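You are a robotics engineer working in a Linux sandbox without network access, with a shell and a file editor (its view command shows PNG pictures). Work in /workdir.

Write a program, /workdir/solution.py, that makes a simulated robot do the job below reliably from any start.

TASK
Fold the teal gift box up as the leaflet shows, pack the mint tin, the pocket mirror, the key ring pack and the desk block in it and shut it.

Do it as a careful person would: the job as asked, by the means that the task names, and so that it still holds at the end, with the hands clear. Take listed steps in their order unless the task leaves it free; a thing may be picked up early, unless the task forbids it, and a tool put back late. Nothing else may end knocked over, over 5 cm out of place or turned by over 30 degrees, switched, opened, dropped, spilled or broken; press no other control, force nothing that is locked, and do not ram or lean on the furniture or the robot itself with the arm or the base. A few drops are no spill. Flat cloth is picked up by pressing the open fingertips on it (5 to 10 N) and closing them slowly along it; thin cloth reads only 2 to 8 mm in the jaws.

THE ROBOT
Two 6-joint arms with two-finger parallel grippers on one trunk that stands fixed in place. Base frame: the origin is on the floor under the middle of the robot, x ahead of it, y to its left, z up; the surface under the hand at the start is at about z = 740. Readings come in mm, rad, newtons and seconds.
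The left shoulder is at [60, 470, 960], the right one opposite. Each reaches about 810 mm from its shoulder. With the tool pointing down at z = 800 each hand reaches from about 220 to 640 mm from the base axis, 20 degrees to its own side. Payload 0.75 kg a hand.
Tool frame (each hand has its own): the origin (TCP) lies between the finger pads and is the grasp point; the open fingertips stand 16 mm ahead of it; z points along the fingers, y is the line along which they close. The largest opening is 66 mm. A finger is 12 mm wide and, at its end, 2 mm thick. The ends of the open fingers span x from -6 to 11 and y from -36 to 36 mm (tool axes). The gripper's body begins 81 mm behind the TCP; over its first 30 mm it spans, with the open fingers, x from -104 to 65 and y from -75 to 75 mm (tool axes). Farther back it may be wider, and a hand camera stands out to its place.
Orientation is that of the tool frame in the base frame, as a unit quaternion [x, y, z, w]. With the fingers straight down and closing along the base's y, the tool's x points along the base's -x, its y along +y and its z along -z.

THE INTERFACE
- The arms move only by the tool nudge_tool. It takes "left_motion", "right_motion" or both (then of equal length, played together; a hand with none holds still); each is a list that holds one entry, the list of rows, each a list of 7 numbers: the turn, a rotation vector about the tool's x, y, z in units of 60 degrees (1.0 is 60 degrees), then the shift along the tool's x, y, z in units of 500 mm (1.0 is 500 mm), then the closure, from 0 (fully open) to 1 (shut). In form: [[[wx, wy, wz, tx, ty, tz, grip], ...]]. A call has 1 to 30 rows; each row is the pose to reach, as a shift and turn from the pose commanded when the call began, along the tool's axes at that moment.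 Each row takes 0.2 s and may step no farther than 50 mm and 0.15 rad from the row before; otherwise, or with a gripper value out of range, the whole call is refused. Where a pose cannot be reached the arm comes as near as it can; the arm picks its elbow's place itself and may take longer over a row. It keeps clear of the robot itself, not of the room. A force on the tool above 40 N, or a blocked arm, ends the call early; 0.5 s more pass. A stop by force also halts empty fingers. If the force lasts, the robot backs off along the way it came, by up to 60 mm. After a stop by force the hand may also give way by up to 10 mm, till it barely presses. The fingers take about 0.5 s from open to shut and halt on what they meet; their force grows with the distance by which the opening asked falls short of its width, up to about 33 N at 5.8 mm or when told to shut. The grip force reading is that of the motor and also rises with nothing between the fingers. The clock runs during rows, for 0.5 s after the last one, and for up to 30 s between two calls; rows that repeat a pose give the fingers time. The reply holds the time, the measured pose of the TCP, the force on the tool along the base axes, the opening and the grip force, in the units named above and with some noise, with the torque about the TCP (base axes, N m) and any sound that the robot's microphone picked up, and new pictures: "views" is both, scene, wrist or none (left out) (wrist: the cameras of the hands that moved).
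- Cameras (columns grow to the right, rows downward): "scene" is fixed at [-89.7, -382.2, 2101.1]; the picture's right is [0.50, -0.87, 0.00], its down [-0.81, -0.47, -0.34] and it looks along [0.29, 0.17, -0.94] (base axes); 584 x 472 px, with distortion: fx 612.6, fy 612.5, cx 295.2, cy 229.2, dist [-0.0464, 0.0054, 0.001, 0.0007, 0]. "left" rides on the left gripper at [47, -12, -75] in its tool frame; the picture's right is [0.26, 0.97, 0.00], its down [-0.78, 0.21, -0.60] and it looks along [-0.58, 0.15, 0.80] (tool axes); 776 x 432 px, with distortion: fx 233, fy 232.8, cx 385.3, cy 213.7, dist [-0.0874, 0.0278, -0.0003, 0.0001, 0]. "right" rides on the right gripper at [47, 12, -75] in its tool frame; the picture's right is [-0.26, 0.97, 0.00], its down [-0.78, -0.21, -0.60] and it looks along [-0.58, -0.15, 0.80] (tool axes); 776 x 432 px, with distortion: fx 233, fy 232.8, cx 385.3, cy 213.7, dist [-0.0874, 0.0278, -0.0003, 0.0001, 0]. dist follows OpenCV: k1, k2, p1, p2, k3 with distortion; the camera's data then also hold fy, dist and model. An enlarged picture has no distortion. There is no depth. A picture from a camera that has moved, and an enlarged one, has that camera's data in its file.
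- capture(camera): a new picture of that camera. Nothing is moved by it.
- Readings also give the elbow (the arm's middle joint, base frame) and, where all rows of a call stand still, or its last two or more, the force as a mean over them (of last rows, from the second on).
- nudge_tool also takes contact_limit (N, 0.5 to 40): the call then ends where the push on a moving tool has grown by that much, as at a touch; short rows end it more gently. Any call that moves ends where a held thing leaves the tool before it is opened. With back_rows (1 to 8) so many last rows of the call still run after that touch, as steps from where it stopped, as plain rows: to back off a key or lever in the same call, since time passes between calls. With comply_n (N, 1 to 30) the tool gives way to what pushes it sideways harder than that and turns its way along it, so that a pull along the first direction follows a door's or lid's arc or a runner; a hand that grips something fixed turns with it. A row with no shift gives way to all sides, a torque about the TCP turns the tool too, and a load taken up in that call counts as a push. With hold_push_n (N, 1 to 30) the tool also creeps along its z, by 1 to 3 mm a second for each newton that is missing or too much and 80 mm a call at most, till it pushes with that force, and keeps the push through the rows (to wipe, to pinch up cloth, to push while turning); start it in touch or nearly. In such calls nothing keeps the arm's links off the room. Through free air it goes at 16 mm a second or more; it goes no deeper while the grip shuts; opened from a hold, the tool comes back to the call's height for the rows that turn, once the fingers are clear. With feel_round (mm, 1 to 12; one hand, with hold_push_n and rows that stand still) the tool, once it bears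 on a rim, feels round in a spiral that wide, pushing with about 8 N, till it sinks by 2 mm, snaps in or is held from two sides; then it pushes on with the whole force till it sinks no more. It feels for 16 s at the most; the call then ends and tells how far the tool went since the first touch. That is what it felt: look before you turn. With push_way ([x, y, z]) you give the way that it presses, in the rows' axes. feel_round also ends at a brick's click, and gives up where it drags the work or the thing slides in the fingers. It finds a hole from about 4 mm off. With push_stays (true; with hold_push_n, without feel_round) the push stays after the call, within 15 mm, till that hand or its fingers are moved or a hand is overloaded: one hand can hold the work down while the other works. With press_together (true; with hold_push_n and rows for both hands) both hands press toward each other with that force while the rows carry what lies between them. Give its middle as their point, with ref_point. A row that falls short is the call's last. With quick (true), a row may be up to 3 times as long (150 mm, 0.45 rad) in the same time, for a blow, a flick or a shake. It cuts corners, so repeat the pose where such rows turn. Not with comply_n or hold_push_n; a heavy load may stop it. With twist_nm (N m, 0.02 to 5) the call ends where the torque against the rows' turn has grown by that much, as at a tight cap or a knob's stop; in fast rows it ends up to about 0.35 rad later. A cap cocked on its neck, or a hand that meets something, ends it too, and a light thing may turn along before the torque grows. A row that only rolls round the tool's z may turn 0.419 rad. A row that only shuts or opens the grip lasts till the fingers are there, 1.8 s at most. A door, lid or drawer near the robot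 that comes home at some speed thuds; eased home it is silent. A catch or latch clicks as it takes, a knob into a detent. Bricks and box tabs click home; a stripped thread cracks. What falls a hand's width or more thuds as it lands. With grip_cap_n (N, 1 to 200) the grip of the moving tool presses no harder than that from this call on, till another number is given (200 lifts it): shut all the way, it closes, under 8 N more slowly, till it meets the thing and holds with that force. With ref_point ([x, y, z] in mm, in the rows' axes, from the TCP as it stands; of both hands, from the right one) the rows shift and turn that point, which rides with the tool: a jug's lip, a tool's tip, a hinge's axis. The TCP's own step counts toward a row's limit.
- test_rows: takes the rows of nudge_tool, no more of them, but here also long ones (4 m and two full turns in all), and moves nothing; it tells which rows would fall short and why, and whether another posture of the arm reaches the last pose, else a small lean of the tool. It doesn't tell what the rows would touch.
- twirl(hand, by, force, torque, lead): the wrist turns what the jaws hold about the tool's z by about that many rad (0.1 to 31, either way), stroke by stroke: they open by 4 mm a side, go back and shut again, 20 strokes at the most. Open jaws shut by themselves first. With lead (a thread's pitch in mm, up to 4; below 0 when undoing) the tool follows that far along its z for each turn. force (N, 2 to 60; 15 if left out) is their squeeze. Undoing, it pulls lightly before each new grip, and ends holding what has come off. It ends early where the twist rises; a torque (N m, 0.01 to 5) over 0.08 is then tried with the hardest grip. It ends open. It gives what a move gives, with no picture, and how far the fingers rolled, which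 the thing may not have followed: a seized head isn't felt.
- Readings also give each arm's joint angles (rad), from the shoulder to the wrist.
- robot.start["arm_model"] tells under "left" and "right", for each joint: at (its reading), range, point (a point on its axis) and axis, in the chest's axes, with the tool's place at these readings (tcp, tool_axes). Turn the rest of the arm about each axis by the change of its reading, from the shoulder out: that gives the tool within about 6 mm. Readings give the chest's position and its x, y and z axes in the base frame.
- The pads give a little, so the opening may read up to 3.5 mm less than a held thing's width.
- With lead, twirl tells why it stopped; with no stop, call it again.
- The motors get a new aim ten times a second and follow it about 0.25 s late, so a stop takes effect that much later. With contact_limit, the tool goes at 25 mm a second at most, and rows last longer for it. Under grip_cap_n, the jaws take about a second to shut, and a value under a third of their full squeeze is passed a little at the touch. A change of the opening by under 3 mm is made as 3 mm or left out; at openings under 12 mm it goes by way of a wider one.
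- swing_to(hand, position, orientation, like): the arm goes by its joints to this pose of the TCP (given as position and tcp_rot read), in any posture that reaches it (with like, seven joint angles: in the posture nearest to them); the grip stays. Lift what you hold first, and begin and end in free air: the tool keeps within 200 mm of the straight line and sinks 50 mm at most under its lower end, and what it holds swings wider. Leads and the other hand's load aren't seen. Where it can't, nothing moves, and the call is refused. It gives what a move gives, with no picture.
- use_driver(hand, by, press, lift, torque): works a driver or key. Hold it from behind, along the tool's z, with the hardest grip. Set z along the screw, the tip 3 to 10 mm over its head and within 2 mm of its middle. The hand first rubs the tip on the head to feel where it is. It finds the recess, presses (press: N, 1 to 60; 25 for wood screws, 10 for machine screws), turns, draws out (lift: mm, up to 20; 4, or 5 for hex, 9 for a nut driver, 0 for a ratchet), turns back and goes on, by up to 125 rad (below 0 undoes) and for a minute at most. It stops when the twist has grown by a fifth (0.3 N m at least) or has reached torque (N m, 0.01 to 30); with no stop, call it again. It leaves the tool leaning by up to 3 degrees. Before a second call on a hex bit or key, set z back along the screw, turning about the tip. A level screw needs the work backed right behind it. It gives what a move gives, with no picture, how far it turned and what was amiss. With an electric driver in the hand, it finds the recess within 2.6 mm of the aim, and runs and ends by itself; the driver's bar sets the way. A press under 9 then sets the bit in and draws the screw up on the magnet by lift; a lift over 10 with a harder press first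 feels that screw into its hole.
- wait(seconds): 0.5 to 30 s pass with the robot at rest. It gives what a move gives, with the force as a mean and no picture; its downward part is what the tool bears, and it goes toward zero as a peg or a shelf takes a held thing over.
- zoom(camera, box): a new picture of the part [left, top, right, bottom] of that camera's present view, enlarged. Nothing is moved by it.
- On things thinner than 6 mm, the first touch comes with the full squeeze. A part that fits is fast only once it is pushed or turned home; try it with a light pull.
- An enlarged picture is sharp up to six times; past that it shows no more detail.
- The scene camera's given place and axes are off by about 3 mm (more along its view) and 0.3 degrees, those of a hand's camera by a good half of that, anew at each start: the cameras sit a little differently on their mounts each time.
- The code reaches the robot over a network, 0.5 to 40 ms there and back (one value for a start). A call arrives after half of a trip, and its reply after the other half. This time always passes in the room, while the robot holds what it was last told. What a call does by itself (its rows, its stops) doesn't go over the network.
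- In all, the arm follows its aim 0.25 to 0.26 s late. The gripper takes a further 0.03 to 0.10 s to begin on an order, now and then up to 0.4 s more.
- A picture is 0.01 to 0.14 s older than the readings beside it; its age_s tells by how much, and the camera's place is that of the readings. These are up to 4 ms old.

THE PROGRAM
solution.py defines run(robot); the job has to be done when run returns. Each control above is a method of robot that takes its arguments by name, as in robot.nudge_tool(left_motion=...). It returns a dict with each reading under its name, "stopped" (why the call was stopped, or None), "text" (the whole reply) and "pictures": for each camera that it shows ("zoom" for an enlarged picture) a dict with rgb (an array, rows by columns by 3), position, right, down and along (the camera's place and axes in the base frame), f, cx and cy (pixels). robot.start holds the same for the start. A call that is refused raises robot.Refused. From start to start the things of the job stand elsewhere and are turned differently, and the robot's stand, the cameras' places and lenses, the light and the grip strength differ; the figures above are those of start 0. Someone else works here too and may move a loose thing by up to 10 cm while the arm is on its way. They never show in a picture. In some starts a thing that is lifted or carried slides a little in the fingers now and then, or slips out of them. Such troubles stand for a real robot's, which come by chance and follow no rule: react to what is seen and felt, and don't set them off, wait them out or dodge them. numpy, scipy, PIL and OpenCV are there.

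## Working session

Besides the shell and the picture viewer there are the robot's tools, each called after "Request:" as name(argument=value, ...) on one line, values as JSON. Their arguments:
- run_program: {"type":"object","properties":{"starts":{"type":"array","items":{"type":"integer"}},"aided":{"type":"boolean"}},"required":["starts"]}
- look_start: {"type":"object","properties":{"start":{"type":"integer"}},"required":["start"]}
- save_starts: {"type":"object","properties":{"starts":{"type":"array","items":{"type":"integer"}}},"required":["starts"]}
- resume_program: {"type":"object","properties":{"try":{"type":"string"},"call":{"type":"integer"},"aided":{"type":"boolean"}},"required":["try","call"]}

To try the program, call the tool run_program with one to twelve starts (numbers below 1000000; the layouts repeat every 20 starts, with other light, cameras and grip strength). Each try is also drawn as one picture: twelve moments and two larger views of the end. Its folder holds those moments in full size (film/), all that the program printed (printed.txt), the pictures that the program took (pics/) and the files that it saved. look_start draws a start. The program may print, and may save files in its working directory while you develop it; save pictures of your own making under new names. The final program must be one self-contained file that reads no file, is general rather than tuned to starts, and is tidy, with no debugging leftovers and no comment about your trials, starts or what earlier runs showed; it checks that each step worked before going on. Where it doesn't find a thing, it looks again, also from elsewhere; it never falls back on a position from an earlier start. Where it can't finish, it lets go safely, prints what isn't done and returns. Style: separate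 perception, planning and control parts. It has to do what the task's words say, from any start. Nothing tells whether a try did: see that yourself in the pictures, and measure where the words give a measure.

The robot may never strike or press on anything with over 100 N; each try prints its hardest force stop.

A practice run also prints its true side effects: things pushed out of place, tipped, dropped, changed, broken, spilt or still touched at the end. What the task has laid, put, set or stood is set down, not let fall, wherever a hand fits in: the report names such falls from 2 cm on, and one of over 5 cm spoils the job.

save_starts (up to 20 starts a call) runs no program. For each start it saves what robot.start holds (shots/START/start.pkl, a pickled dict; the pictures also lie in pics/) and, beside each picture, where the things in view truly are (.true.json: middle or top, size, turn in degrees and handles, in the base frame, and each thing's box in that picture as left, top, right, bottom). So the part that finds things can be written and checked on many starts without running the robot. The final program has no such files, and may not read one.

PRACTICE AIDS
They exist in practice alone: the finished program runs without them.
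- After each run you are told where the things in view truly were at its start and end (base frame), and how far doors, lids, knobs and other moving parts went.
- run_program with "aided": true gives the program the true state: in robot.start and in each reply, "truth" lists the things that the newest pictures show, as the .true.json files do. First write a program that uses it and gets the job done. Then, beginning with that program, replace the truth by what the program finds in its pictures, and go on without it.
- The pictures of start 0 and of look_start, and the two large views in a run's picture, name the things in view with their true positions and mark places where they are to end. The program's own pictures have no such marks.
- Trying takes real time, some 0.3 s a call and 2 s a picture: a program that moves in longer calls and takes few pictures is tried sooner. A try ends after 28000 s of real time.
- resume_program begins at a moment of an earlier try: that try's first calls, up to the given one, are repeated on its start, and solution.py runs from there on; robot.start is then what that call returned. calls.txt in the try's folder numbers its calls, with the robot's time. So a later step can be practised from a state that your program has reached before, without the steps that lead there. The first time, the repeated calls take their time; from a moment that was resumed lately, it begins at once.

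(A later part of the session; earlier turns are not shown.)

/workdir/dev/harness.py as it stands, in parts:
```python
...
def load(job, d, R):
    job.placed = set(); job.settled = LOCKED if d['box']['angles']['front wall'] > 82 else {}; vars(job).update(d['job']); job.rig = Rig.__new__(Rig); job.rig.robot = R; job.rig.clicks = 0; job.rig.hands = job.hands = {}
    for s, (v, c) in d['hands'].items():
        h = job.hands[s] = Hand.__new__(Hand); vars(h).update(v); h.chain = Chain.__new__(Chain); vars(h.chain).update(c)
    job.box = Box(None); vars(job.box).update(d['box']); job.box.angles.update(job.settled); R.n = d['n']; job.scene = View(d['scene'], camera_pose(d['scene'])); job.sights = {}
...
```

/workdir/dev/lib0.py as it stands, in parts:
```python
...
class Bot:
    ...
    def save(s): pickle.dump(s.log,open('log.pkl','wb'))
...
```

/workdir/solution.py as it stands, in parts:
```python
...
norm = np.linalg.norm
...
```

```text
truly, at the end (base frame, mm): teal gift box middle [335.0, -127.0, 741.0], turned -168.0 degrees; teal gift box inside top [336.0, -129.0, 743.0], turned -168.0 degrees; teal gift box back wall middle [357.0, -227.0, 767.0], turned to 88.3 degrees (shut 90.0, open 0.0); order tray middle [350.0, 219.0, 744.0], turned -90.0 degrees; teal gift box lid middle [337.0, -133.0, 788.0], turned to 93.7 degrees (shut 90.0, open 0.0); teal gift box right lid wing middle [248.0, -150.0, 768.0], turned to 95.5 degrees (shut 90.0, open 0.0); teal gift box right side middle [241.0, -147.0, 767.0], turned to 89.7 degrees (shut 90.0, open 0.0); white printed t-shirt middle [436.0, 516.0, 764.0], its own corners (two of the hem, then the upper outer ends) [[429.0, 545.0, 741.0], [417.0, 523.0, 741.0], [459.0, 466.0, 741.0], [356.0, 532.0, 747.0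]], the middle of its top edge [497.0, 516.0, 750.0], 23% lying open; teal gift box left lid wing middle [425.0, -112.0, 768.0], turned to 93.7 degrees (shut 90.0, open 0.0); teal gift box left side middle [430.0, -107.0, 767.0], turned to 89.5 degrees (shut 90.0, open 0.0); teal gift box wall top middle [315.0, -31.0, 791.0], turned to 92.4 degrees (shut 90.0, open 0.0); teal gift box lid flap middle [316.0, -39.0, 764.0], turned to 86.2 degrees (shut 90.0, open 0.0); teal gift box inner wall middle [316.0, -34.0, 767.0], turned to 86.8 degrees (shut 90.0, open 0.0); teal gift box front wall middle [314.0, -27.0, 767.0], turned to 89.4 degrees (shut 90.0, open 0.0); gift box leaflet middle [673.0, -112.0, 873.0], turned -79.0 degrees
truly, parts that move: teal gift box front wall turns from 90 (shut) to 0 (open) degrees: -0 at the start, -0.1 to 90.9 on the way, 89.4 at the end; teal gift box wall top turns from 90 (shut) to 0 (open) degrees: -0 at the start, -0.2 to 94.9 on the way, 92.4 at the end; teal gift box left side turns from 90 (shut) to 0 (open) degrees: 0 at the start, 0 to 147.7 on the way, 89.5 at the end; teal gift box inner wall turns from 90 (shut) to 0 (open) degrees: 0 at the start, 0 to 123.3 on the way, 86.8 at the end; teal gift box left front ear turns from 90 (shut) to 0 (open) degrees: -0 at the start, -28.7 to 138.2 on the way, 89.6 at the end; teal gift box right side turns from 90 (shut) to 0 (open) degrees: 0 at the start, 0 to 151.3 on the way, 89.7 at the end; teal gift box right front ear turns from 90 (shut) to 0 (open) degrees: -0 at the start, -47 to 144.2 on the way, 89.6 at the end; teal gift box back wall turns from 90 (shut) to 0 (open) degrees: -0 at the start, -0.7 to 90.7 on the way, 88.3 at the end
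The box is folded, packed and shut.

start 165: the program ran to its end; ended at 1586 s after 724 calls; force stops 1, the hardest at 40 N; side effects: none; picture: runs/079_start165/film.png
truly, at the start (base frame, mm): teal gift box middle [289.0, -190.0, 741.0], turned 169.0 degrees; mint tin middle [298.0, 210.0, 752.0], turned -87.0 degrees; teal gift box inside top [289.0, -192.0, 743.0], turned 169.0 degrees; pocket mirror middle [402.0, 130.0, 752.0], turned -70.0 degrees; key ring pack middle [400.0, 212.0, 752.0], turned -93.0 degrees; desk block middle [298.0, 130.0, 752.0], turned -94.0 degrees; order tray middle [350.0, 170.0, 744.0], turned -90.0 degrees; teal gift box front wall middle [312.0, -66.0, 741.0], turned to -0.0 degrees (shut 90.0, open 0.0); teal gift box wall top middle [318.0, -38.0, 741.0], turned to -0.0 degrees (shut 90.0, open 0.0); teal gift box left front ear middle [432.0, -87.0, 741.0], turned to -0.0 degrees (shut 90.0, open 0.0); teal gift box inner wall middle [323.0, -10.0, 741.0], turned to 0.0 degrees (shut 90.0, open 0.0); teal gift box left side middle [409.0, -212.0, 741.0], turned to 0.0 degrees (shut 90.0, open 0.0); teal gift box right front ear middle [193.0, -43.0, 741.0], turned to -0.0 degrees (shut 90.0, open 0.0); teal gift box right side middle [170.0, -168.0, 741.0], turned to 0.0 degrees (shut 90.0, open 0.0); teal gift box back wall middle [266.0, -315.0, 741.0], turned to -0.0 degrees (shut 90.0, open 0.0); teal gift box left back ear middle [386.0, -337.0, 741.0], turned to 0.0 degrees (shut 90.0, open 0.0)
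truly, at the end (base frame, mm): teal gift box inside top [335.0, -126.0, 743.0], turned -170.0 degrees; teal gift box right back ear middle [284.0, -233.0, 767.0], turned to 90.3 degrees (shut 90.0, open 0.0); teal gift box back wall middle [353.0, -225.0, 767.0], turned to 87.7 degrees (shut 90.0, open 0.0); teal gift box lid middle [336.0, -131.0, 788.0], turned to 94.3 degrees (shut 90.0, open 0.0); white printed t-shirt middle [436.0, 465.0, 764.0], its own corners (two of the hem, then the upper outer ends) [[429.0, 495.0, 741.0], [417.0, 473.0, 741.0], [460.0, 416.0, 741.0], [356.0, 481.0, 747.0]], the middle of its top edge [497.0, 466.0, 750.0], 23% lying open; teal gift box right lid wing middle [246.0, -144.0, 768.0], turned to 91.8 degrees (shut 90.0, open 0.0); order tray middle [351.0, 173.0, 744.0], turned -90.0 degrees; teal gift box right side middle [240.0, -141.0, 767.0], turned to 89.7 degrees (shut 90.0, open 0.0); teal gift box left lid wing middle [425.0, -113.0, 768.0], turned to 94.0 degrees (shut 90.0, open 0.0); teal gift box left side middle [430.0, -108.0, 767.0], turned to 89.6 degrees (shut 90.0, open 0.0); teal gift box wall top middle [318.0, -27.0, 791.0], turned to 92.5 degrees (shut 90.0, open 0.0); teal gift box right front ear middle [252.0, -39.0, 767.0], turned to 89.6 degrees (shut 90.0, open 0.0); teal gift box lid flap middle [320.0, -35.0, 764.0], turned to 85.5 degrees (shut 90.0, open 0.0); teal gift box inner wall middle [319.0, -31.0, 767.0], turned to 86.7 degrees (shut 90.0, open 0.0); teal gift box front wall middle [318.0, -24.0, 767.0], turned to 89.4 degrees (shut 90.0, open 0.0); gift box leaflet middle [666.0, -151.0, 873.0], turned -100.0 degrees
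truly, parts that move: teal gift box front wall turns from 90 (shut) to 0 (open) degrees: -0 at the start, -0.1 to 91 on the way, 89.4 at the end; teal gift box wall top turns from 90 (shut) to 0 (open) degrees: -0 at the start, -0.2 to 94.9 on the way, 92.5 at the end; teal gift box left front ear turns from 90 (shut) to 0 (open) degrees: -0 at the start, -27.8 to 137 on the way, 89.6 at the end; teal gift box inner wall turns from 90 (shut) to 0 (open) degrees: 0 at the start, 0 to 121.6 on the way, 86.7 at the end; teal gift box left side turns from 90 (shut) to 0 (open) degrees: 0 at the start, 0 to 148.1 on the way, 89.6 at the end; teal gift box right front ear turns from 90 (shut) to 0 (open) degrees: -0 at the start, -37 to 147 on the way, 89.6 at the end; teal gift box right side turns from 90 (shut) to 0 (open) degrees: 0 at the start, 0 to 148.9 on the way, 89.7 at the end; teal gift box back wall turns from 90 (shut) to 0 (open) degrees: -0 at the start, -0.6 to 90.6 on the way, 87.7 at the end
The box is folded, packed and shut.

start 166: the program ran to its end; ended at 1634 s after 747 calls; force stops 1, the hardest at 40 N; side effects: none; picture: runs/079_start166/film.png
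truly, at the start (base frame, mm): teal gift box middle [385.0, -257.0, 741.0], turned 156.0 degrees; mint tin middle [374.0, 165.0, 752.0], turned -60.0 degrees; teal gift box inside top [385.0, -259.0, 743.0], turned 156.0 degrees; pocket mirror middle [503.0, 141.0, 752.0], turned -43.0 degrees; key ring pack middle [464.0, 213.0, 752.0], turned -66.0 degrees; desk block middle [410.0, 94.0, 752.0], turned -67.0 degrees; teal gift box right side middle [274.0, -208.0, 741.0], turned to 0.0 degrees (shut 90.0, open 0.0); teal gift box front wall middle [436.0, -141.0, 741.0], turned to -0.0 degrees (shut 90.0, open 0.0); teal gift box right front ear middle [325.0, -92.0, 741.0], turned to -0.0 degrees (shut 90.0, open 0.0); teal gift box wall top middle [448.0, -115.0, 741.0], turned to -0.0 degrees (shut 90.0, open 0.0); teal gift box inner wall middle [459.0, -90.0, 741.0], turned to 0.0 degrees (shut 90.0, open 0.0); teal gift box left side middle [497.0, -306.0, 741.0], turned to 0.0 degrees (shut 90.0, open 0.0); teal gift box back wall middle [334.0, -373.0, 741.0], turned to -0.0 degrees (shut 90.0, open 0.0); teal gift box left front ear middle [548.0, -189.0, 741.0], turned to -0.0 degrees (shut 90.0, open 0.0); teal gift box right back ear middle [223.0, -324.0, 741.0], turned to 0.0 degrees (shut 90.0, open 0.0); teal gift box left back ear middle [446.0, -422.0, 741.0], turned to 0.0 degrees (shut 90.0, open 0.0)
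truly, at the end (base frame, mm): teal gift box middle [328.0, -127.0, 741.0], turned -171.0 degrees; teal gift box inside top [328.0, -129.0, 743.0], turned -171.0 degrees; teal gift box right back ear middle [275.0, -234.0, 767.0], turned to 93.1 degrees (shut 90.0, open 0.0); teal gift box back wall middle [344.0, -228.0, 767.0], turned to 88.3 degrees (shut 90.0, open 0.0); teal gift box lid middle [329.0, -134.0, 788.0], turned to 93.6 degrees (shut 90.0, open 0.0); teal gift box right lid wing middle [239.0, -145.0, 768.0], turned to 94.6 degrees (shut 90.0, open 0.0); white printed t-shirt middle [486.0, 416.0, 764.0], its own corners (two of the hem, then the upper outer ends) [[479.0, 445.0, 741.0], [467.0, 423.0, 741.0], [509.0, 366.0, 741.0], [406.0, 432.0, 747.0]], the middle of its top edge [547.0, 416.0, 750.0], 23% lying open; teal gift box right side middle [232.0, -143.0, 767.0], turned to 89.7 degrees (shut 90.0, open 0.0); order tray middle [437.0, 156.0, 744.0], turned -63.0 degrees; teal gift box left lid wing middle [418.0, -116.0, 768.0], turned to 93.4 degrees (shut 90.0, open 0.0); teal gift box left side middle [423.0, -112.0, 767.0], turned to 89.6 degrees (shut 90.0, open 0.0); teal gift box wall top middle [312.0, -30.0, 791.0], turned to 92.4 degrees (shut 90.0, open 0.0); teal gift box right front ear middle [246.0, -41.0, 767.0], turned to 89.6 degrees (shut 90.0, open 0.0); teal gift box lid flap middle [313.0, -38.0, 764.0], turned to 86.3 degrees (shut 90.0, open 0.0); teal gift box inner wall middle [313.0, -34.0, 767.0], turned to 86.7 degrees (shut 90.0, open 0.0); teal gift box front wall middle [312.0, -27.0, 767.0], turned to 89.4 degrees (shut 90.0, open 0.0)
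truly, parts that move: teal gift box right side turns from 90 (shut) to 0 (open) degrees: 0 at the start, 0 to 152.3 on the way, 89.7 at the end; teal gift box front wall turns from 90 (shut) to 0 (open) degrees: -0 at the start, -0.1 to 90.6 on the way, 89.4 at the end; teal gift box right front ear turns from 90 (shut) to 0 (open) degrees: -0 at the start, -51 to 145.5 on the way, 89.6 at the end; teal gift box wall top turns from 90 (shut) to 0 (open) degrees: -0 at the start, -0.4 to 95 on the way, 92.4 at the end; teal gift box inner wall turns from 90 (shut) to 0 (open) degrees: 0 at the start, 0 to 123.7 on the way, 86.7 at the end; teal gift box left side turns from 90 (shut) to 0 (open) degrees: 0 at the start, 0 to 150 on the way, 89.6 at the end; teal gift box back wall turns from 90 (shut) to 0 (open) degrees: -0 at the start, -0.7 to 90.6 on the way, 88.3 at the end; teal gift box left front ear turns from 90 (shut) to 0 (open) degrees: -0 at the start, -35.1 to 137.4 on the way, 89.6 at the end
The box is folded, packed and shut.

start 167: the program ran to its end; ended at 1746 s after 801 calls; force stops 1, the hardest at 40 N; side effects: none; picture: runs/079_start167/film.png
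truly, at the start (base frame, mm): teal gift box middle [307.0, -256.0, 741.0], turned 175.0 degrees; mint tin middle [449.0, 175.0, 752.0], turned 139.0 degrees; teal gift box inside top [307.0, -258.0, 743.0], turned 175.0 degrees; pocket mirror middle [319.0, 155.0, 752.0], turned 156.0 degrees; key ring pack middle [380.0, 100.0, 752.0], turned 133.0 degrees; desk block middle [391.0, 230.0, 752.0], turned 132.0 degrees; teal gift box left front ear middle [440.0, -140.0, 741.0], turned to -0.0 degrees (shut 90.0, open 0.0); teal gift box front wall middle [319.0, -130.0, 741.0], turned to -0.0 degrees (shut 90.0, open 0.0); teal gift box left side middle [428.0, -267.0, 741.0], turned to 0.0 degrees (shut 90.0, open 0.0); teal gift box wall top middle [321.0, -102.0, 741.0], turned to -0.0 degrees (shut 90.0, open 0.0); teal gift box inner wall middle [324.0, -74.0, 741.0], turned to 0.0 degrees (shut 90.0, open 0.0); order tray middle [384.0, 165.0, 744.0], turned 136.0 degrees; teal gift box right front ear middle [198.0, -118.0, 741.0], turned to -0.0 degrees (shut 90.0, open 0.0); teal gift box right side middle [186.0, -245.0, 741.0], turned to 0.0 degrees (shut 90.0, open 0.0); teal gift box left back ear middle [417.0, -393.0, 741.0], turned to 0.0 degrees (shut 90.0, open 0.0); teal gift box back wall middle [296.0, -383.0, 741.0], turned to -0.0 degrees (shut 90.0, open 0.0)
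truly, at the end (base frame, mm): teal gift box middle [333.0, -123.0, 741.0], turned -170.0 degrees; teal gift box inside top [333.0, -124.0, 743.0], turned -170.0 degrees; teal gift box back wall middle [351.0, -223.0, 767.0], turned to 88.0 degrees (shut 90.0, open 0.0); white printed t-shirt middle [436.0, 415.0, 764.0], its own corners (two of the hem, then the upper outer ends) [[429.0, 445.0, 741.0], [417.0, 423.0, 741.0], [460.0, 366.0, 741.0], [356.0, 431.0, 747.0]], the middle of its top edge [497.0, 416.0, 750.0], 23% lying open; teal gift box lid middle [334.0, -129.0, 788.0], turned to 93.9 degrees (shut 90.0, open 0.0); teal gift box right lid wing middle [243.0, -143.0, 768.0], turned to 90.4 degrees (shut 90.0, open 0.0); teal gift box right side middle [238.0, -140.0, 767.0], turned to 89.7 degrees (shut 90.0, open 0.0); order tray middle [384.0, 165.0, 744.0], turned 136.0 degrees; teal gift box left lid wing middle [422.0, -110.0, 768.0], turned to 96.5 degrees (shut 90.0, open 0.0); teal gift box left side middle [428.0, -105.0, 767.0], turned to 89.5 degrees (shut 90.0, open 0.0); teal gift box wall top middle [315.0, -26.0, 791.0], turned to 90.7 degrees (shut 90.0, open 0.0); teal gift box right front ear middle [249.0, -38.0, 767.0], turned to 89.6 degrees (shut 90.0, open 0.0); teal gift box lid flap middle [316.0, -34.0, 764.0], turned to 85.9 degrees (shut 90.0, open 0.0); teal gift box inner wall middle [315.0, -30.0, 767.0], turned to 88.5 degrees (shut 90.0, open 0.0); teal gift box front wall middle [314.0, -23.0, 767.0], turned to 89.4 degrees (shut 90.0, open 0.0); gift box leaflet middle [696.0, -235.0, 873.0], turned -82.0 degrees
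truly, parts that move: teal gift box left front ear turns from 90 (shut) to 0 (open) degrees: -0 at the start, -35.7 to 138.9 on the way, 89.6 at the end; teal gift box front wall turns from 90 (shut) to 0 (open) degrees: -0 at the start, -0.1 to 90.7 on the way, 89.4 at the end; teal gift box left side turns from 90 (shut) to 0 (open) degrees: 0 at the start, 0 to 148.9 on the way, 89.5 at the end; teal gift box wall top turns from 90 (shut) to 0 (open) degrees: -0 at the start, -0.1 to 94.6 on the way, 90.7 at the end; teal gift box inner wall turns from 90 (shut) to 0 (open) degrees: 0 at the start, 0 to 120.9 on the way, 88.5 at the end; teal gift box right front ear turns from 90 (shut) to 0 (open) degrees: -0 at the start, -45.7 to 137.4 on the way, 89.6 at the end; teal gift box right side turns from 90 (shut) to 0 (open) degrees: 0 at the start, 0 to 151 on the way, 89.7 at the end; teal gift box left back ear turns from 90 (shut) to 0 (open) degrees: 0 at the start, -35.8 to 157.1 on the way, 89.5 at the end
The box is folded, packed and shut.

start 168: the program ran to its end; ended at 1681 s after 768 calls; force stops 0; side effects: none; picture: runs/079_start168/film.png
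truly, at the start (base frame, mm): teal gift box middle [359.0, -234.0, 741.0], turned 151.0 degrees; mint tin middle [393.0, 227.0, 752.0], turned -140.0 degrees; teal gift box inside top [358.0, -235.0, 743.0], turned 151.0 degrees; pocket mirror middle [393.0, 96.0, 752.0], turned -123.0 degrees; key ring pack middle [457.0, 147.0, 752.0], turned -146.0 degrees; desk block middle [330.0, 179.0, 752.0], turned -147.0 degrees; order tray middle [393.0, 162.0, 744.0], turned -143.0 degrees; teal gift box right front ear middle [316.0, -63.0, 741.0], turned to -0.0 degrees (shut 90.0, open 0.0); teal gift box right side middle [253.0, -174.0, 741.0], turned to 0.0 degrees (shut 90.0, open 0.0); teal gift box front wall middle [421.0, -123.0, 741.0], turned to -0.0 degrees (shut 90.0, open 0.0); teal gift box wall top middle [435.0, -98.0, 741.0], turned to -0.0 degrees (shut 90.0, open 0.0); teal gift box inner wall middle [449.0, -74.0, 741.0], turned to 0.0 degrees (shut 90.0, open 0.0); teal gift box right back ear middle [192.0, -284.0, 741.0], turned to 0.0 degrees (shut 90.0, open 0.0); teal gift box back wall middle [297.0, -344.0, 741.0], turned to -0.0 degrees (shut 90.0, open 0.0); teal gift box left front ear middle [528.0, -182.0, 741.0], turned to -0.0 degrees (shut 90.0, open 0.0); teal gift box left side middle [465.0, -293.0, 741.0], turned to 0.0 degrees (shut 90.0, open 0.0)
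truly, at the end (base frame, mm): teal gift box middle [331.0, -127.0, 741.0], turned -169.0 degrees; teal gift box inside top [332.0, -129.0, 743.0], turned -169.0 degrees; teal gift box right back ear middle [282.0, -236.0, 767.0], turned to 91.1 degrees (shut 90.0, open 0.0); teal gift box back wall middle [350.0, -228.0, 767.0], turned to 87.7 degrees (shut 90.0, open 0.0); white printed t-shirt middle [436.0, 415.0, 764.0], its own corners (two of the hem, then the upper outer ends) [[429.0, 445.0, 741.0], [417.0, 423.0, 741.0], [460.0, 366.0, 741.0], [356.0, 431.0, 747.0]], the middle of its top edge [497.0, 416.0, 750.0], 23% lying open; teal gift box lid middle [333.0, -134.0, 788.0], turned to 94.2 degrees (shut 90.0, open 0.0); teal gift box right lid wing middle [243.0, -148.0, 768.0], turned to 94.6 degrees (shut 90.0, open 0.0); teal gift box right side middle [236.0, -145.0, 767.0], turned to 89.6 degrees (shut 90.0, open 0.0); order tray middle [396.0, 158.0, 744.0], turned -142.0 degrees; teal gift box left lid wing middle [422.0, -114.0, 768.0], turned to 90.3 degrees (shut 90.0, open 0.0); teal gift box left side middle [426.0, -109.0, 767.0], turned to 89.6 degrees (shut 90.0, open 0.0); teal gift box wall top middle [313.0, -30.0, 791.0], turned to 90.6 degrees (shut 90.0, open 0.0); teal gift box right front ear middle [247.0, -43.0, 767.0], turned to 89.6 degrees (shut 90.0, open 0.0); teal gift box lid flap middle [315.0, -38.0, 764.0], turned to 85.6 degrees (shut 90.0, open 0.0); teal gift box inner wall middle [314.0, -34.0, 767.0], turned to 88.6 degrees (shut 90.0, open 0.0); teal gift box front wall middle [313.0, -27.0, 767.0], turned to 89.4 degrees (shut 90.0, open 0.0)
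truly, parts that move: teal gift box right front ear turns from 90 (shut) to 0 (open) degrees: -0 at the start, -29.3 to 146 on the way, 89.6 at the end; teal gift box right side turns from 90 (shut) to 0 (open) degrees: 0 at the start, 0 to 147.1 on the way, 89.6 at the end; teal gift box front wall turns from 90 (shut) to 0 (open) degrees: -0 at the start, -0.1 to 90.6 on the way, 89.4 at the end; teal gift box wall top turns from 90 (shut) to 0 (open) degrees: -0 at the start, -0.1 to 93 on the way, 90.6 at the end; teal gift box inner wall turns from 90 (shut) to 0 (open) degrees: 0 at the start, 0 to 123.6 on the way, 88.6 at the end; teal gift box right back ear turns from 90 (shut) to 0 (open) degrees: 0 at the start, -29.3 to 158.3 on the way, 91.1 at the end; teal gift box back wall turns from 90 (shut) to 0 (open) degrees: -0 at the start, -0.7 to 90.6 on the way, 87.7 at the end; teal gift box left front ear turns from 90 (shut) to 0 (open) degrees: -0 at the start, -33.2 to 136.7 on the way, 89.6 at the end
The box is folded, packed and shut.

start 169: the program ran to its end; ended at 1798 s after 835 calls; force stops 2, the hardest at 47 N; side effects: none; picture: runs/079_start169/film.png
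truly, at the start (base frame, mm): teal gift box middle [290.0, -250.0, 741.0], turned -162.0 degrees; mint tin middle [298.0, 160.0, 752.0], turned -87.0 degrees; teal gift box inside top [290.0, -252.0, 743.0], turned -162.0 degrees; pocket mirror middle [402.0, 80.0, 752.0], turned -70.0 degrees; key ring pack middle [400.0, 162.0, 752.0], turned -93.0 degrees; desk block middle [298.0, 80.0, 752.0], turned -94.0 degrees; teal gift box left side middle [406.0, -213.0, 741.0], turned to 0.0 degrees (shut 90.0, open 0.0); teal gift box left front ear middle [367.0, -92.0, 741.0], turned to -0.0 degrees (shut 90.0, open 0.0); teal gift box front wall middle [251.0, -129.0, 741.0], turned to -0.0 degrees (shut 90.0, open 0.0); teal gift box wall top middle [243.0, -102.0, 741.0], turned to -0.0 degrees (shut 90.0, open 0.0); teal gift box left back ear middle [443.0, -334.0, 741.0], turned to 0.0 degrees (shut 90.0, open 0.0); order tray middle [350.0, 120.0, 744.0], turned -90.0 degrees; teal gift box inner wall middle [234.0, -75.0, 741.0], turned to 0.0 degrees (shut 90.0, open 0.0); teal gift box back wall middle [328.0, -371.0, 741.0], turned to -0.0 degrees (shut 90.0, open 0.0); gift box leaflet middle [642.0, -272.0, 873.0], turned -97.0 degrees; teal gift box right side middle [174.0, -286.0, 741.0], turned to 0.0 degrees (shut 90.0, open 0.0)
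truly, at the end (base frame, mm): teal gift box middle [330.0, -124.0, 741.0], turned -170.0 degrees; teal gift box inside top [331.0, -126.0, 743.0], turned -170.0 degrees; teal gift box right back ear middle [280.0, -233.0, 767.0], turned to 90.6 degrees (shut 90.0, open 0.0); teal gift box back wall middle [349.0, -225.0, 767.0], turned to 87.7 degrees (shut 90.0, open 0.0); white printed t-shirt middle [436.0, 415.0, 764.0], its own corners (two of the hem, then the upper outer ends) [[429.0, 445.0, 741.0], [417.0, 423.0, 741.0], [460.0, 366.0, 741.0], [356.0, 431.0, 747.0]], the middle of its top edge [497.0, 416.0, 750.0], 23% lying open; teal gift box lid middle [332.0, -131.0, 788.0], turned to 94.3 degrees (shut 90.0, open 0.0); teal gift box right lid wing middle [242.0, -145.0, 768.0], turned to 94.4 degrees (shut 90.0, open 0.0); teal gift box right side middle [235.0, -141.0, 767.0], turned to 89.6 degrees (shut 90.0, open 0.0); order tray middle [351.0, 122.0, 744.0], turned -90.0 degrees; teal gift box left lid wing middle [420.0, -112.0, 768.0], turned to 93.6 degrees (shut 90.0, open 0.0); teal gift box left side middle [425.0, -107.0, 767.0], turned to 89.6 degrees (shut 90.0, open 0.0); teal gift box wall top middle [313.0, -27.0, 792.0], turned to 90.2 degrees (shut 90.0, open 0.0); teal gift box right front ear middle [247.0, -39.0, 767.0], turned to 89.6 degrees (shut 90.0, open 0.0); teal gift box lid flap middle [314.0, -36.0, 764.0], turned to 85.5 degrees (shut 90.0, open 0.0); teal gift box inner wall middle [314.0, -31.0, 767.0], turned to 88.9 degrees (shut 90.0, open 0.0); teal gift box front wall middle [312.0, -24.0, 767.0], turned to 89.4 degrees (shut 90.0, open 0.0)
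truly, parts that move: teal gift box left side turns from 90 (shut) to 0 (open) degrees: 0 at the start, 0 to 155.2 on the way, 89.6 at the end; teal gift box left front ear turns from 90 (shut) to 0 (open) degrees: -0 at the start, -60 to 137.7 on the way, 89.6 at the end; teal gift box front wall turns from 90 (shut) to 0 (open) degrees: -0 at the start, -0.1 to 90.6 on the way, 89.4 at the end; teal gift box wall top turns from 90 (shut) to 0 (open) degrees: -0 at the start, -0.1 to 92.7 on the way, 90.2 at the end; teal gift box left back ear turns from 90 (shut) to 0 (open) degrees: 0 at the start, -59.9 to 162.8 on the way, 90.6 at the end; teal gift box inner wall turns from 90 (shut) to 0 (open) degrees: 0 at the start, 0 to 125 on the way, 88.9 at the end; teal gift box back wall turns from 90 (shut) to 0 (open) degrees: -0 at the start, -0.8 to 90.6 on the way, 87.7 at the end; teal gift box right side turns from 90 (shut) to 0 (open) degrees: 0 at the start, 0 to 152.4 on the way, 89.6 at the end
The box is folded, packed and shut.

start 170: the program ran to its end; ended at 1750 s after 824 calls; force stops 1, the hardest at 40 N; side effects: none; picture: runs/079_start170/film.png
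truly, at the start (base frame, mm): teal gift box middle [406.0, -191.0, 741.0], turned 162.0 degrees; mint tin middle [429.0, 176.0, 752.0], turned -10.0 degrees; teal gift box inside top [405.0, -192.0, 743.0], turned 162.0 degrees; pocket mirror middle [531.0, 258.0, 752.0], turned 7.0 degrees; key ring pack middle [451.0, 276.0, 752.0], turned -16.0 degrees; desk block middle [507.0, 157.0, 752.0], turned -17.0 degrees; order tray middle [480.0, 217.0, 744.0], turned -13.0 degrees; teal gift box right front ear middle [329.0, -32.0, 741.0], turned to -0.0 degrees (shut 90.0, open 0.0); white printed t-shirt middle [536.0, 465.0, 764.0], its own corners (two of the hem, then the upper outer ends) [[529.0, 495.0, 741.0], [517.0, 473.0, 741.0], [560.0, 416.0, 741.0], [456.0, 481.0, 747.0]], the middle of its top edge [597.0, 466.0, 750.0], 23% lying open; teal gift box right side middle [290.0, -153.0, 741.0], turned to 0.0 degrees (shut 90.0, open 0.0); teal gift box front wall middle [445.0, -70.0, 741.0], turned to -0.0 degrees (shut 90.0, open 0.0); teal gift box wall top middle [454.0, -43.0, 741.0], turned to -0.0 degrees (shut 90.0, open 0.0); teal gift box inner wall middle [462.0, -17.0, 741.0], turned to 0.0 degrees (shut 90.0, open 0.0); teal gift box right back ear middle [251.0, -273.0, 741.0], turned to 0.0 degrees (shut 90.0, open 0.0); teal gift box back wall middle [366.0, -311.0, 741.0], turned to -0.0 degrees (shut 90.0, open 0.0); teal gift box left front ear middle [561.0, -107.0, 741.0], turned to -0.0 degrees (shut 90.0, open 0.0)
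truly, at the end (base frame, mm): teal gift box middle [328.0, -126.0, 741.0], turned -170.0 degrees; teal gift box inside top [328.0, -128.0, 743.0], turned -170.0 degrees; teal gift box back wall middle [345.0, -228.0, 767.0], turned to 87.6 degrees (shut 90.0, open 0.0); teal gift box lid middle [329.0, -133.0, 788.0], turned to 94.3 degrees (shut 90.0, open 0.0); teal gift box right lid wing middle [238.0, -146.0, 768.0], turned to 91.5 degrees (shut 90.0, open 0.0); teal gift box right side middle [232.0, -143.0, 767.0], turned to 89.7 degrees (shut 90.0, open 0.0); order tray middle [479.0, 216.0, 744.0], turned -14.0 degrees; teal gift box left lid wing middle [417.0, -115.0, 768.0], turned to 95.0 degrees (shut 90.0, open 0.0); teal gift box left side middle [423.0, -110.0, 767.0], turned to 89.6 degrees (shut 90.0, open 0.0); teal gift box wall top middle [311.0, -29.0, 791.0], turned to 92.3 degrees (shut 90.0, open 0.0); white printed t-shirt middle [536.0, 465.0, 764.0], its own corners (two of the hem, then the upper outer ends) [[529.0, 495.0, 741.0], [517.0, 473.0, 741.0], [560.0, 416.0, 741.0], [456.0, 481.0, 747.0]], the middle of its top edge [597.0, 466.0, 750.0], 23% lying open; teal gift box right front ear middle [245.0, -41.0, 767.0], turned to 89.6 degrees (shut 90.0, open 0.0); teal gift box lid flap middle [313.0, -37.0, 764.0], turned to 85.4 degrees (shut 90.0, open 0.0); teal gift box inner wall middle [312.0, -33.0, 767.0], turned to 86.9 degrees (shut 90.0, open 0.0); teal gift box front wall middle [311.0, -26.0, 767.0], turned to 89.4 degrees (shut 90.0, open 0.0)
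truly, parts that move: teal gift box right front ear turns from 90 (shut) to 0 (open) degrees: -0 at the start, -63.2 to 145.9 on the way, 89.6 at the end; teal gift box right side turns from 90 (shut) to 0 (open) degrees: 0 at the start, 0 to 155.5 on the way, 89.7 at the end; teal gift box front wall turns from 90 (shut) to 0 (open) degrees: -0 at the start, -0.1 to 90.7 on the way, 89.4 at the end; teal gift box wall top turns from 90 (shut) to 0 (open) degrees: -0 at the start, -0.2 to 94.7 on the way, 92.3 at the end; teal gift box inner wall turns from 90 (shut) to 0 (open) degrees: 0 at the start, 0 to 123.1 on the way, 86.9 at the end; teal gift box right back ear turns from 90 (shut) to 0 (open) degrees: 0 at the start, -63.1 to 157.9 on the way, 89.4 at the end; teal gift box back wall turns from 90 (shut) to 0 (open) degrees: -0 at the start, -1 to 90.6 on the way, 87.6 at the end; teal gift box left front ear turns from 90 (shut) to 0 (open) degrees: -0 at the start, -49.3 to 137 on the way, 89.6 at the end
The box is folded, packed and shut.

start 171: the program ran to its end; ended at 1651 s after 760 calls; force stops 0; side effects: none; picture: runs/079_start171/film.png
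truly, at the start (base frame, mm): teal gift box middle [404.0, -222.0, 741.0], turned 163.0 degrees; mint tin middle [385.0, 153.0, 752.0], turned -77.0 degrees; teal gift box inside top [403.0, -223.0, 743.0], turned 163.0 degrees; pocket mirror middle [502.0, 93.0, 752.0], turned -60.0 degrees; key ring pack middle [485.0, 173.0, 752.0], turned -83.0 degrees; desk block middle [399.0, 74.0, 752.0], turned -84.0 degrees; teal gift box right side middle [288.0, -185.0, 741.0], turned to 0.0 degrees (shut 90.0, open 0.0); order tray middle [443.0, 123.0, 744.0], turned -80.0 degrees; teal gift box front wall middle [442.0, -101.0, 741.0], turned to -0.0 degrees (shut 90.0, open 0.0); teal gift box back wall middle [366.0, -343.0, 741.0], turned to -0.0 degrees (shut 90.0, open 0.0); teal gift box right front ear middle [326.0, -64.0, 741.0], turned to -0.0 degrees (shut 90.0, open 0.0); teal gift box right back ear middle [250.0, -306.0, 741.0], turned to 0.0 degrees (shut 90.0, open 0.0); teal gift box wall top middle [451.0, -74.0, 741.0], turned to -0.0 degrees (shut 90.0, open 0.0); teal gift box left side middle [520.0, -258.0, 741.0], turned to 0.0 degrees (shut 90.0, open 0.0); teal gift box inner wall middle [459.0, -47.0, 741.0], turned to 0.0 degrees (shut 90.0, open 0.0); teal gift box left front ear middle [558.0, -137.0, 741.0], turned to -0.0 degrees (shut 90.0, open 0.0)
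truly, at the end (base frame, mm): teal gift box middle [328.0, -125.0, 741.0], turned -170.0 degrees; teal gift box inside top [328.0, -127.0, 743.0], turned -170.0 degrees; teal gift box back wall middle [346.0, -226.0, 767.0], turned to 88.0 degrees (shut 90.0, open 0.0); teal gift box lid middle [329.0, -132.0, 788.0], turned to 94.0 degrees (shut 90.0, open 0.0); teal gift box right lid wing middle [239.0, -145.0, 768.0], turned to 94.8 degrees (shut 90.0, open 0.0); teal gift box right side middle [232.0, -142.0, 767.0], turned to 89.7 degrees (shut 90.0, open 0.0); teal gift box left lid wing middle [417.0, -113.0, 768.0], turned to 95.4 degrees (shut 90.0, open 0.0); teal gift box left side middle [423.0, -108.0, 767.0], turned to 89.6 degrees (shut 90.0, open 0.0); white printed t-shirt middle [536.0, 415.0, 764.0], its own corners (two of the hem, then the upper outer ends) [[529.0, 445.0, 741.0], [517.0, 423.0, 741.0], [560.0, 366.0, 741.0], [456.0, 431.0, 747.0]], the middle of its top edge [597.0, 416.0, 750.0], 23% lying open; order tray middle [442.0, 127.0, 744.0], turned -80.0 degrees; teal gift box wall top middle [310.0, -28.0, 792.0], turned to 90.3 degrees (shut 90.0, open 0.0); teal gift box right front ear middle [244.0, -40.0, 767.0], turned to 89.6 degrees (shut 90.0, open 0.0); teal gift box lid flap middle [312.0, -36.0, 764.0], turned to 85.9 degrees (shut 90.0, open 0.0); teal gift box inner wall middle [311.0, -32.0, 767.0], turned to 88.8 degrees (shut 90.0, open 0.0); teal gift box front wall middle [310.0, -25.0, 767.0], turned to 89.4 degrees (shut 90.0, open 0.0)
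truly, parts that move: teal gift box right side turns from 90 (shut) to 0 (open) degrees: 0 at the start, 0 to 148.9 on the way, 89.7 at the end; teal gift box front wall turns from 90 (shut) to 0 (open) degrees: -0 at the start, -0.1 to 90.7 on the way, 89.4 at the end; teal gift box back wall turns from 90 (shut) to 0 (open) degrees: -0 at the start, -0.9 to 90.6 on the way, 88 at the end; teal gift box right front ear turns from 90 (shut) to 0 (open) degrees: -0 at the start, -37.3 to 147.6 on the way, 89.6 at the end; teal gift box right back ear turns from 90 (shut) to 0 (open) degrees: 0 at the start, -37.2 to 158.7 on the way, 93.1 at the end; teal gift box wall top turns from 90 (shut) to 0 (open) degrees: -0 at the start, -0.2 to 94.8 on the way, 90.3 at the end; teal gift box left side turns from 90 (shut) to 0 (open) degrees: 0 at the start, 0 to 152.5 on the way, 89.6 at the end; teal gift box inner wall turns from 90 (shut) to 0 (open) degrees: 0 at the start, 0 to 123.7 on the way, 88.8 at the end
The box is folded, packed and shut.

start 174: the program ran to its end; ended at 1702 s after 785 calls; force stops 0; side effects: none; picture: runs/079_start174/film.png
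truly, at the start (base frame, mm): teal gift box middle [384.0, -36.0, 741.0], turned -177.0 degrees; mint tin middle [348.0, 310.0, 752.0], turned -87.0 degrees; teal gift box inside top [384.0, -38.0, 743.0], turned -177.0 degrees; pocket mirror middle [452.0, 230.0, 752.0], turned -70.0 degrees; key ring pack middle [450.0, 312.0, 752.0], turned -93.0 degrees; desk block middle [348.0, 230.0, 752.0], turned -94.0 degrees; teal gift box right side middle [263.0, -41.0, 741.0], turned to 0.0 degrees (shut 90.0, open 0.0); teal gift box back wall middle [390.0, -163.0, 741.0], turned to -0.0 degrees (shut 90.0, open 0.0); teal gift box front wall middle [379.0, 91.0, 741.0], turned to -0.0 degrees (shut 90.0, open 0.0); teal gift box right back ear middle [269.0, -167.0, 741.0], turned to 0.0 degrees (shut 90.0, open 0.0); teal gift box right front ear middle [257.0, 86.0, 741.0], turned to -0.0 degrees (shut 90.0, open 0.0); teal gift box left side middle [506.0, -30.0, 741.0], turned to 0.0 degrees (shut 90.0, open 0.0); teal gift box wall top middle [377.0, 119.0, 741.0], turned to -0.0 degrees (shut 90.0, open 0.0); teal gift box inner wall middle [376.0, 147.0, 741.0], turned to 0.0 degrees (shut 90.0, open 0.0); teal gift box left back ear middle [511.0, -157.0, 741.0], turned to 0.0 degrees (shut 90.0, open 0.0); teal gift box left front ear middle [500.0, 97.0, 741.0], turned to -0.0 degrees (shut 90.0, open 0.0)
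truly, at the end (base frame, mm): teal gift box middle [326.0, -123.0, 741.0], turned -171.0 degrees; teal gift box inside top [326.0, -125.0, 743.0], turned -171.0 degrees; teal gift box back wall middle [343.0, -224.0, 767.0], turned to 88.1 degrees (shut 90.0, open 0.0); order tray middle [401.0, 269.0, 744.0], turned -90.0 degrees; teal gift box lid middle [327.0, -130.0, 788.0], turned to 93.9 degrees (shut 90.0, open 0.0); teal gift box right lid wing middle [237.0, -142.0, 768.0], turned to 92.4 degrees (shut 90.0, open 0.0); teal gift box right side middle [231.0, -139.0, 767.0], turned to 89.7 degrees (shut 90.0, open 0.0); teal gift box left lid wing middle [417.0, -112.0, 768.0], turned to 92.6 degrees (shut 90.0, open 0.0); teal gift box left side middle [422.0, -107.0, 767.0], turned to 89.6 degrees (shut 90.0, open 0.0); teal gift box wall top middle [310.0, -26.0, 792.0], turned to 88.0 degrees (shut 90.0, open 0.0); teal gift box right front ear middle [244.0, -37.0, 767.0], turned to 89.6 degrees (shut 90.0, open 0.0); teal gift box lid flap middle [311.0, -34.0, 764.0], turned to 86.0 degrees (shut 90.0, open 0.0); teal gift box inner wall middle [311.0, -30.0, 767.0], turned to 91.2 degrees (shut 90.0, open 0.0); white printed t-shirt middle [486.0, 565.0, 764.0], its own corners (two of the hem, then the upper outer ends) [[479.0, 595.0, 741.0], [467.0, 573.0, 741.0], [510.0, 516.0, 741.0], [406.0, 581.0, 747.0]], the middle of its top edge [547.0, 566.0, 750.0], 23% lying open; teal gift box front wall middle [309.0, -23.0, 767.0], turned to 89.4 degrees (shut 90.0, open 0.0)
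truly, parts that move: teal gift box right side turns from 90 (shut) to 0 (open) degrees: 0 at the start, 0 to 150.5 on the way, 89.7 at the end; teal gift box back wall turns from 90 (shut) to 0 (open) degrees: -0 at the start, -1.5 to 90.6 on the way, 88.1 at the end; teal gift box front wall turns from 90 (shut) to 0 (open) degrees: -0 at the start, -0.6 to 90.6 on the way, 89.4 at the end; teal gift box right back ear turns from 90 (shut) to 0 (open) degrees: 0 at the start, -43.8 to 161.6 on the way, 93.7 at the end; teal gift box right front ear turns from 90 (shut) to 0 (open) degrees: -0 at the start, -43.8 to 145.8 on the way, 89.6 at the end; teal gift box left side turns from 90 (shut) to 0 (open) degrees: 0 at the start, 0 to 153.8 on the way, 89.6 at the end; teal gift box wall top turns from 90 (shut) to 0 (open) degrees: -0 at the start, -1.8 to 90.3 on the way, 88 at the end; teal gift box inner wall turns from 90 (shut) to 0 (open) degrees: 0 at the start, 0 to 123 on the way, 91.2 at the end
The box is folded, packed and shut.
```

```bash
cd /workdir; cmp solution.py dev/keep/solution_079.py && cmp solution.py runs/079_start174/solution.py && echo "solution.py is the tested file"
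python3 - <<'EOF'
from PIL import Image, ImageDraw
import glob, json, re, numpy as np
D=sorted(glob.glob('runs/079_start*'))
out=Image.new('RGB',(6*320,4*262))
for i,d in enumerate(D):
    F=sorted(glob.glob(d+'/pics/*_left.png'),key=lambda f:int(f.split('/')[-1].split('_')[0]))
    P=[json.load(open(f[:-3]+'json')) for f in F]
    last=np.array(P[-1]['position'])
    kinds=''.join('o' if np.linalg.norm(np.array(p['position'])-last)<35 else 's' if p['position'][2]>990 else 'n' for p in P[-24:])
    print(d[-3:],kinds)
    a=Image.open(F[-2]).convert('RGB').crop((230,0,530,246)).resize((320,262))
    b=Image.open(d+'/film.png').convert('RGB').crop((996,400,1244,600)).resize((320,262))
    for k,im in enumerate((a,b)):
        ImageDraw.Draw(im).text((5,5),d[-3:],fill=(255,255,0)); out.paste(im,((i%3*2+k)*320,(i//3)*262))
out.save('/tmp/ends.png')
EOF
```

```text
solution.py is the tested file
154 nsnnnnnnooosssnonononooo
163 oosssnononosssssosnonooo
164 oosssnononosssssosnonooo
165 nsnnnnnnooosssnonononooo
166 oosssnosssssosnonononooo
167 nsnnnnnnooosssnonononooo
168 nsnnnnnnooosssnonononooo
169 nsnnnnnnooosssnonononooo
170 oosssnonosssssosnononooo
171 nsnnnnnnooosssnonononooo
174 nsnnnnnnooosssnonononooo
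```

View /tmp/ends.png

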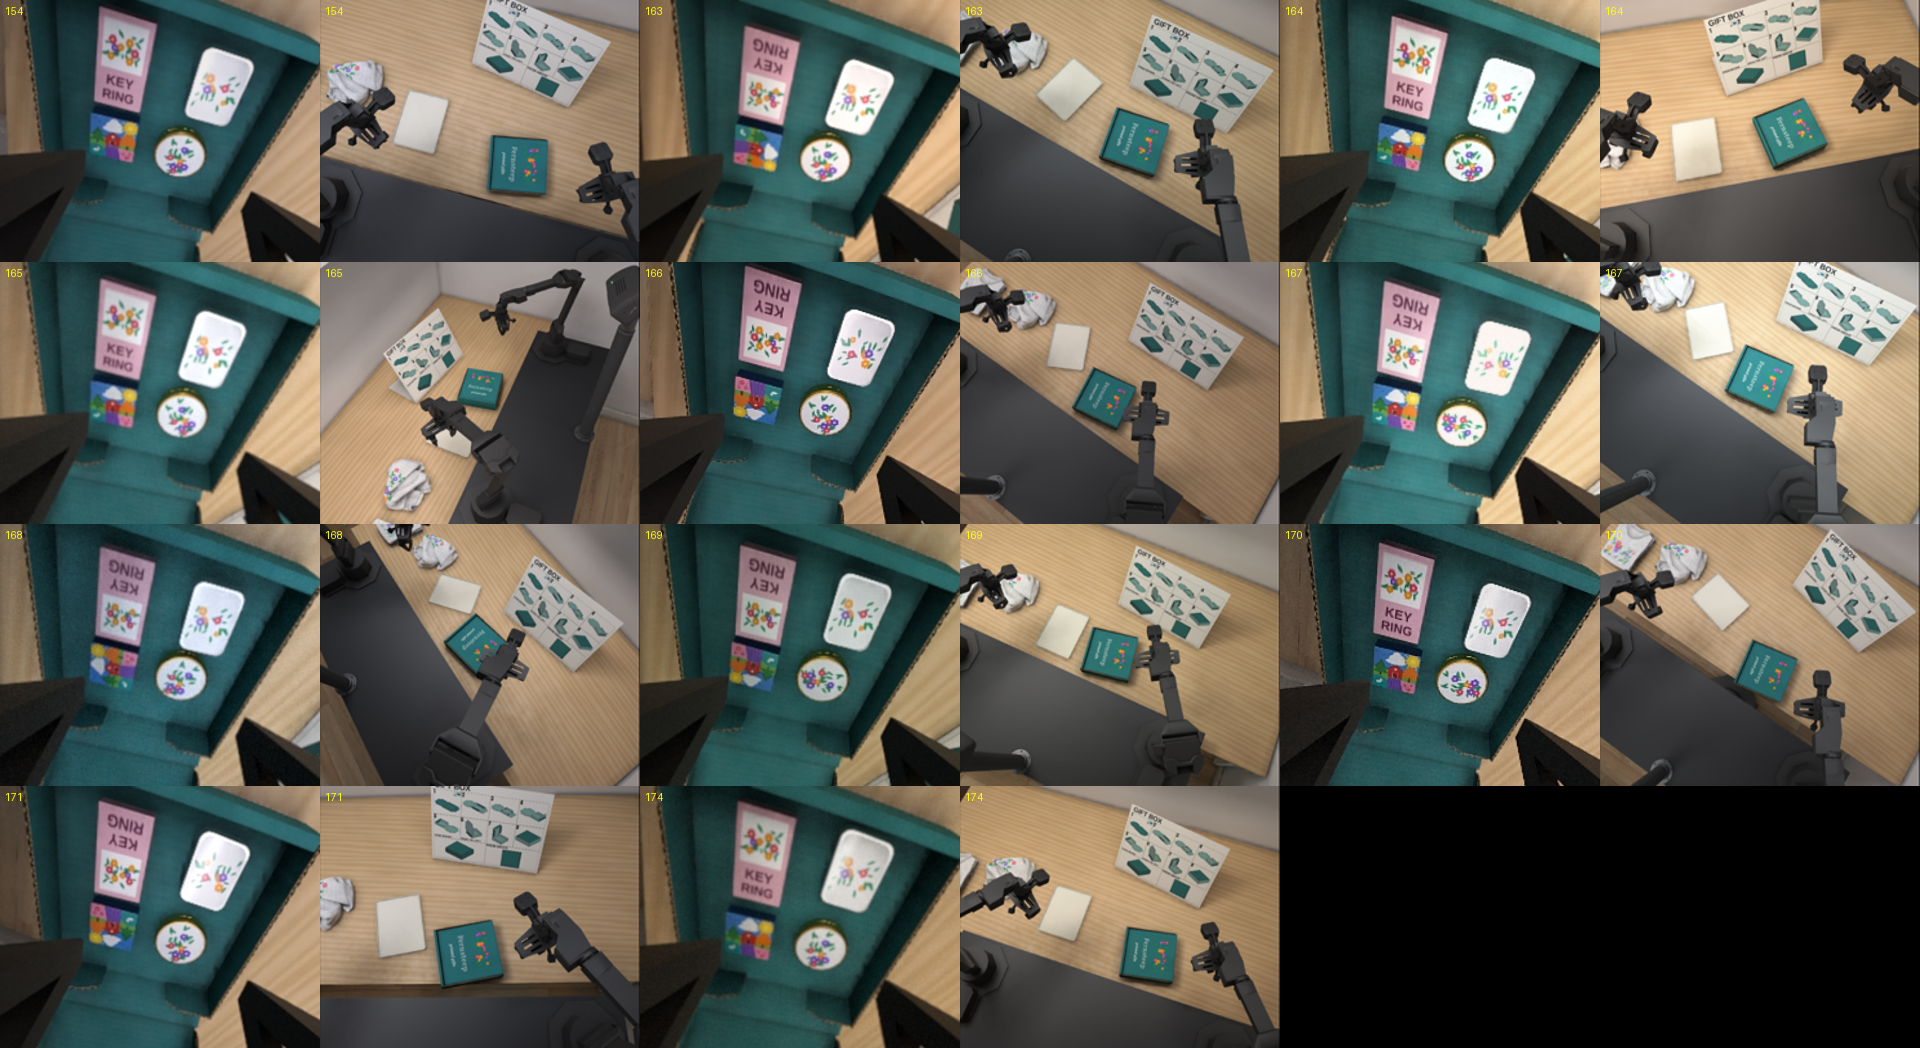

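```bash
cd /workdir; for s in 163 164 166 170; do python3 - $s <<'EOF'
import sys
L=[l.split() for l in open(f'runs/079_start{sys.argv[1]}/calls.txt')][-135:]
t=''.join({'nudge_tool':'n','capture':'C','zoom':'z','swing_to':'S','wait':'w'}[l[3]] for l in L)
print(sys.argv[1],t)
EOF
done; grep -n "open(\|truth\|pickle\|start [0-9]" solution.py; grep -c "" solution.py
```

```text
163 nznnwnnznnnwnnnnCznCznCnCnCnCnnnnnnnnnnCznCnnnnnnnnnnCznCnnnnnSnCznCnCnCnCnCnCnCnCnnnnnnnnnnCznCnnnnnnnnnnCznCznnnnnnnnnnnnnnwnnnwnCznn
164 nznnwnnznnnwnnnnCznCznCnCnCnCnnnnnnnnnnCznCnnnnnnnnnnCznCnnnnnSnCznCnCnCnCnCnCnCnCnnnnnnnnnnCznCnnnnnnnnnnCznCznnnnnnnnnnnnnnwnnnwnCznn
166 znnwnnznnnwnnnnCznCznCnCnCnCnnnnnSnCznCnCnCnCnCnCnSCnCnnnnnnnnnnCznCnnnnnnnnnnCznCnnnnnnnnnnCznCnnnnnnnnnnCznCznnnnnnnnnnnnnnwnnnwnCznn
170 nznnwnnznnnwnnnnCznCznCnCnCnCnnnnnnnnnnCznCnnnnnSnCznCnCnCnCnCnCnCnCnnnnnnnnnnCznCnnnnnnnnnnCznCnnnnnnnnnnCznCznnnnnnnnnnnnnnwnnnwnCznn
2282
```

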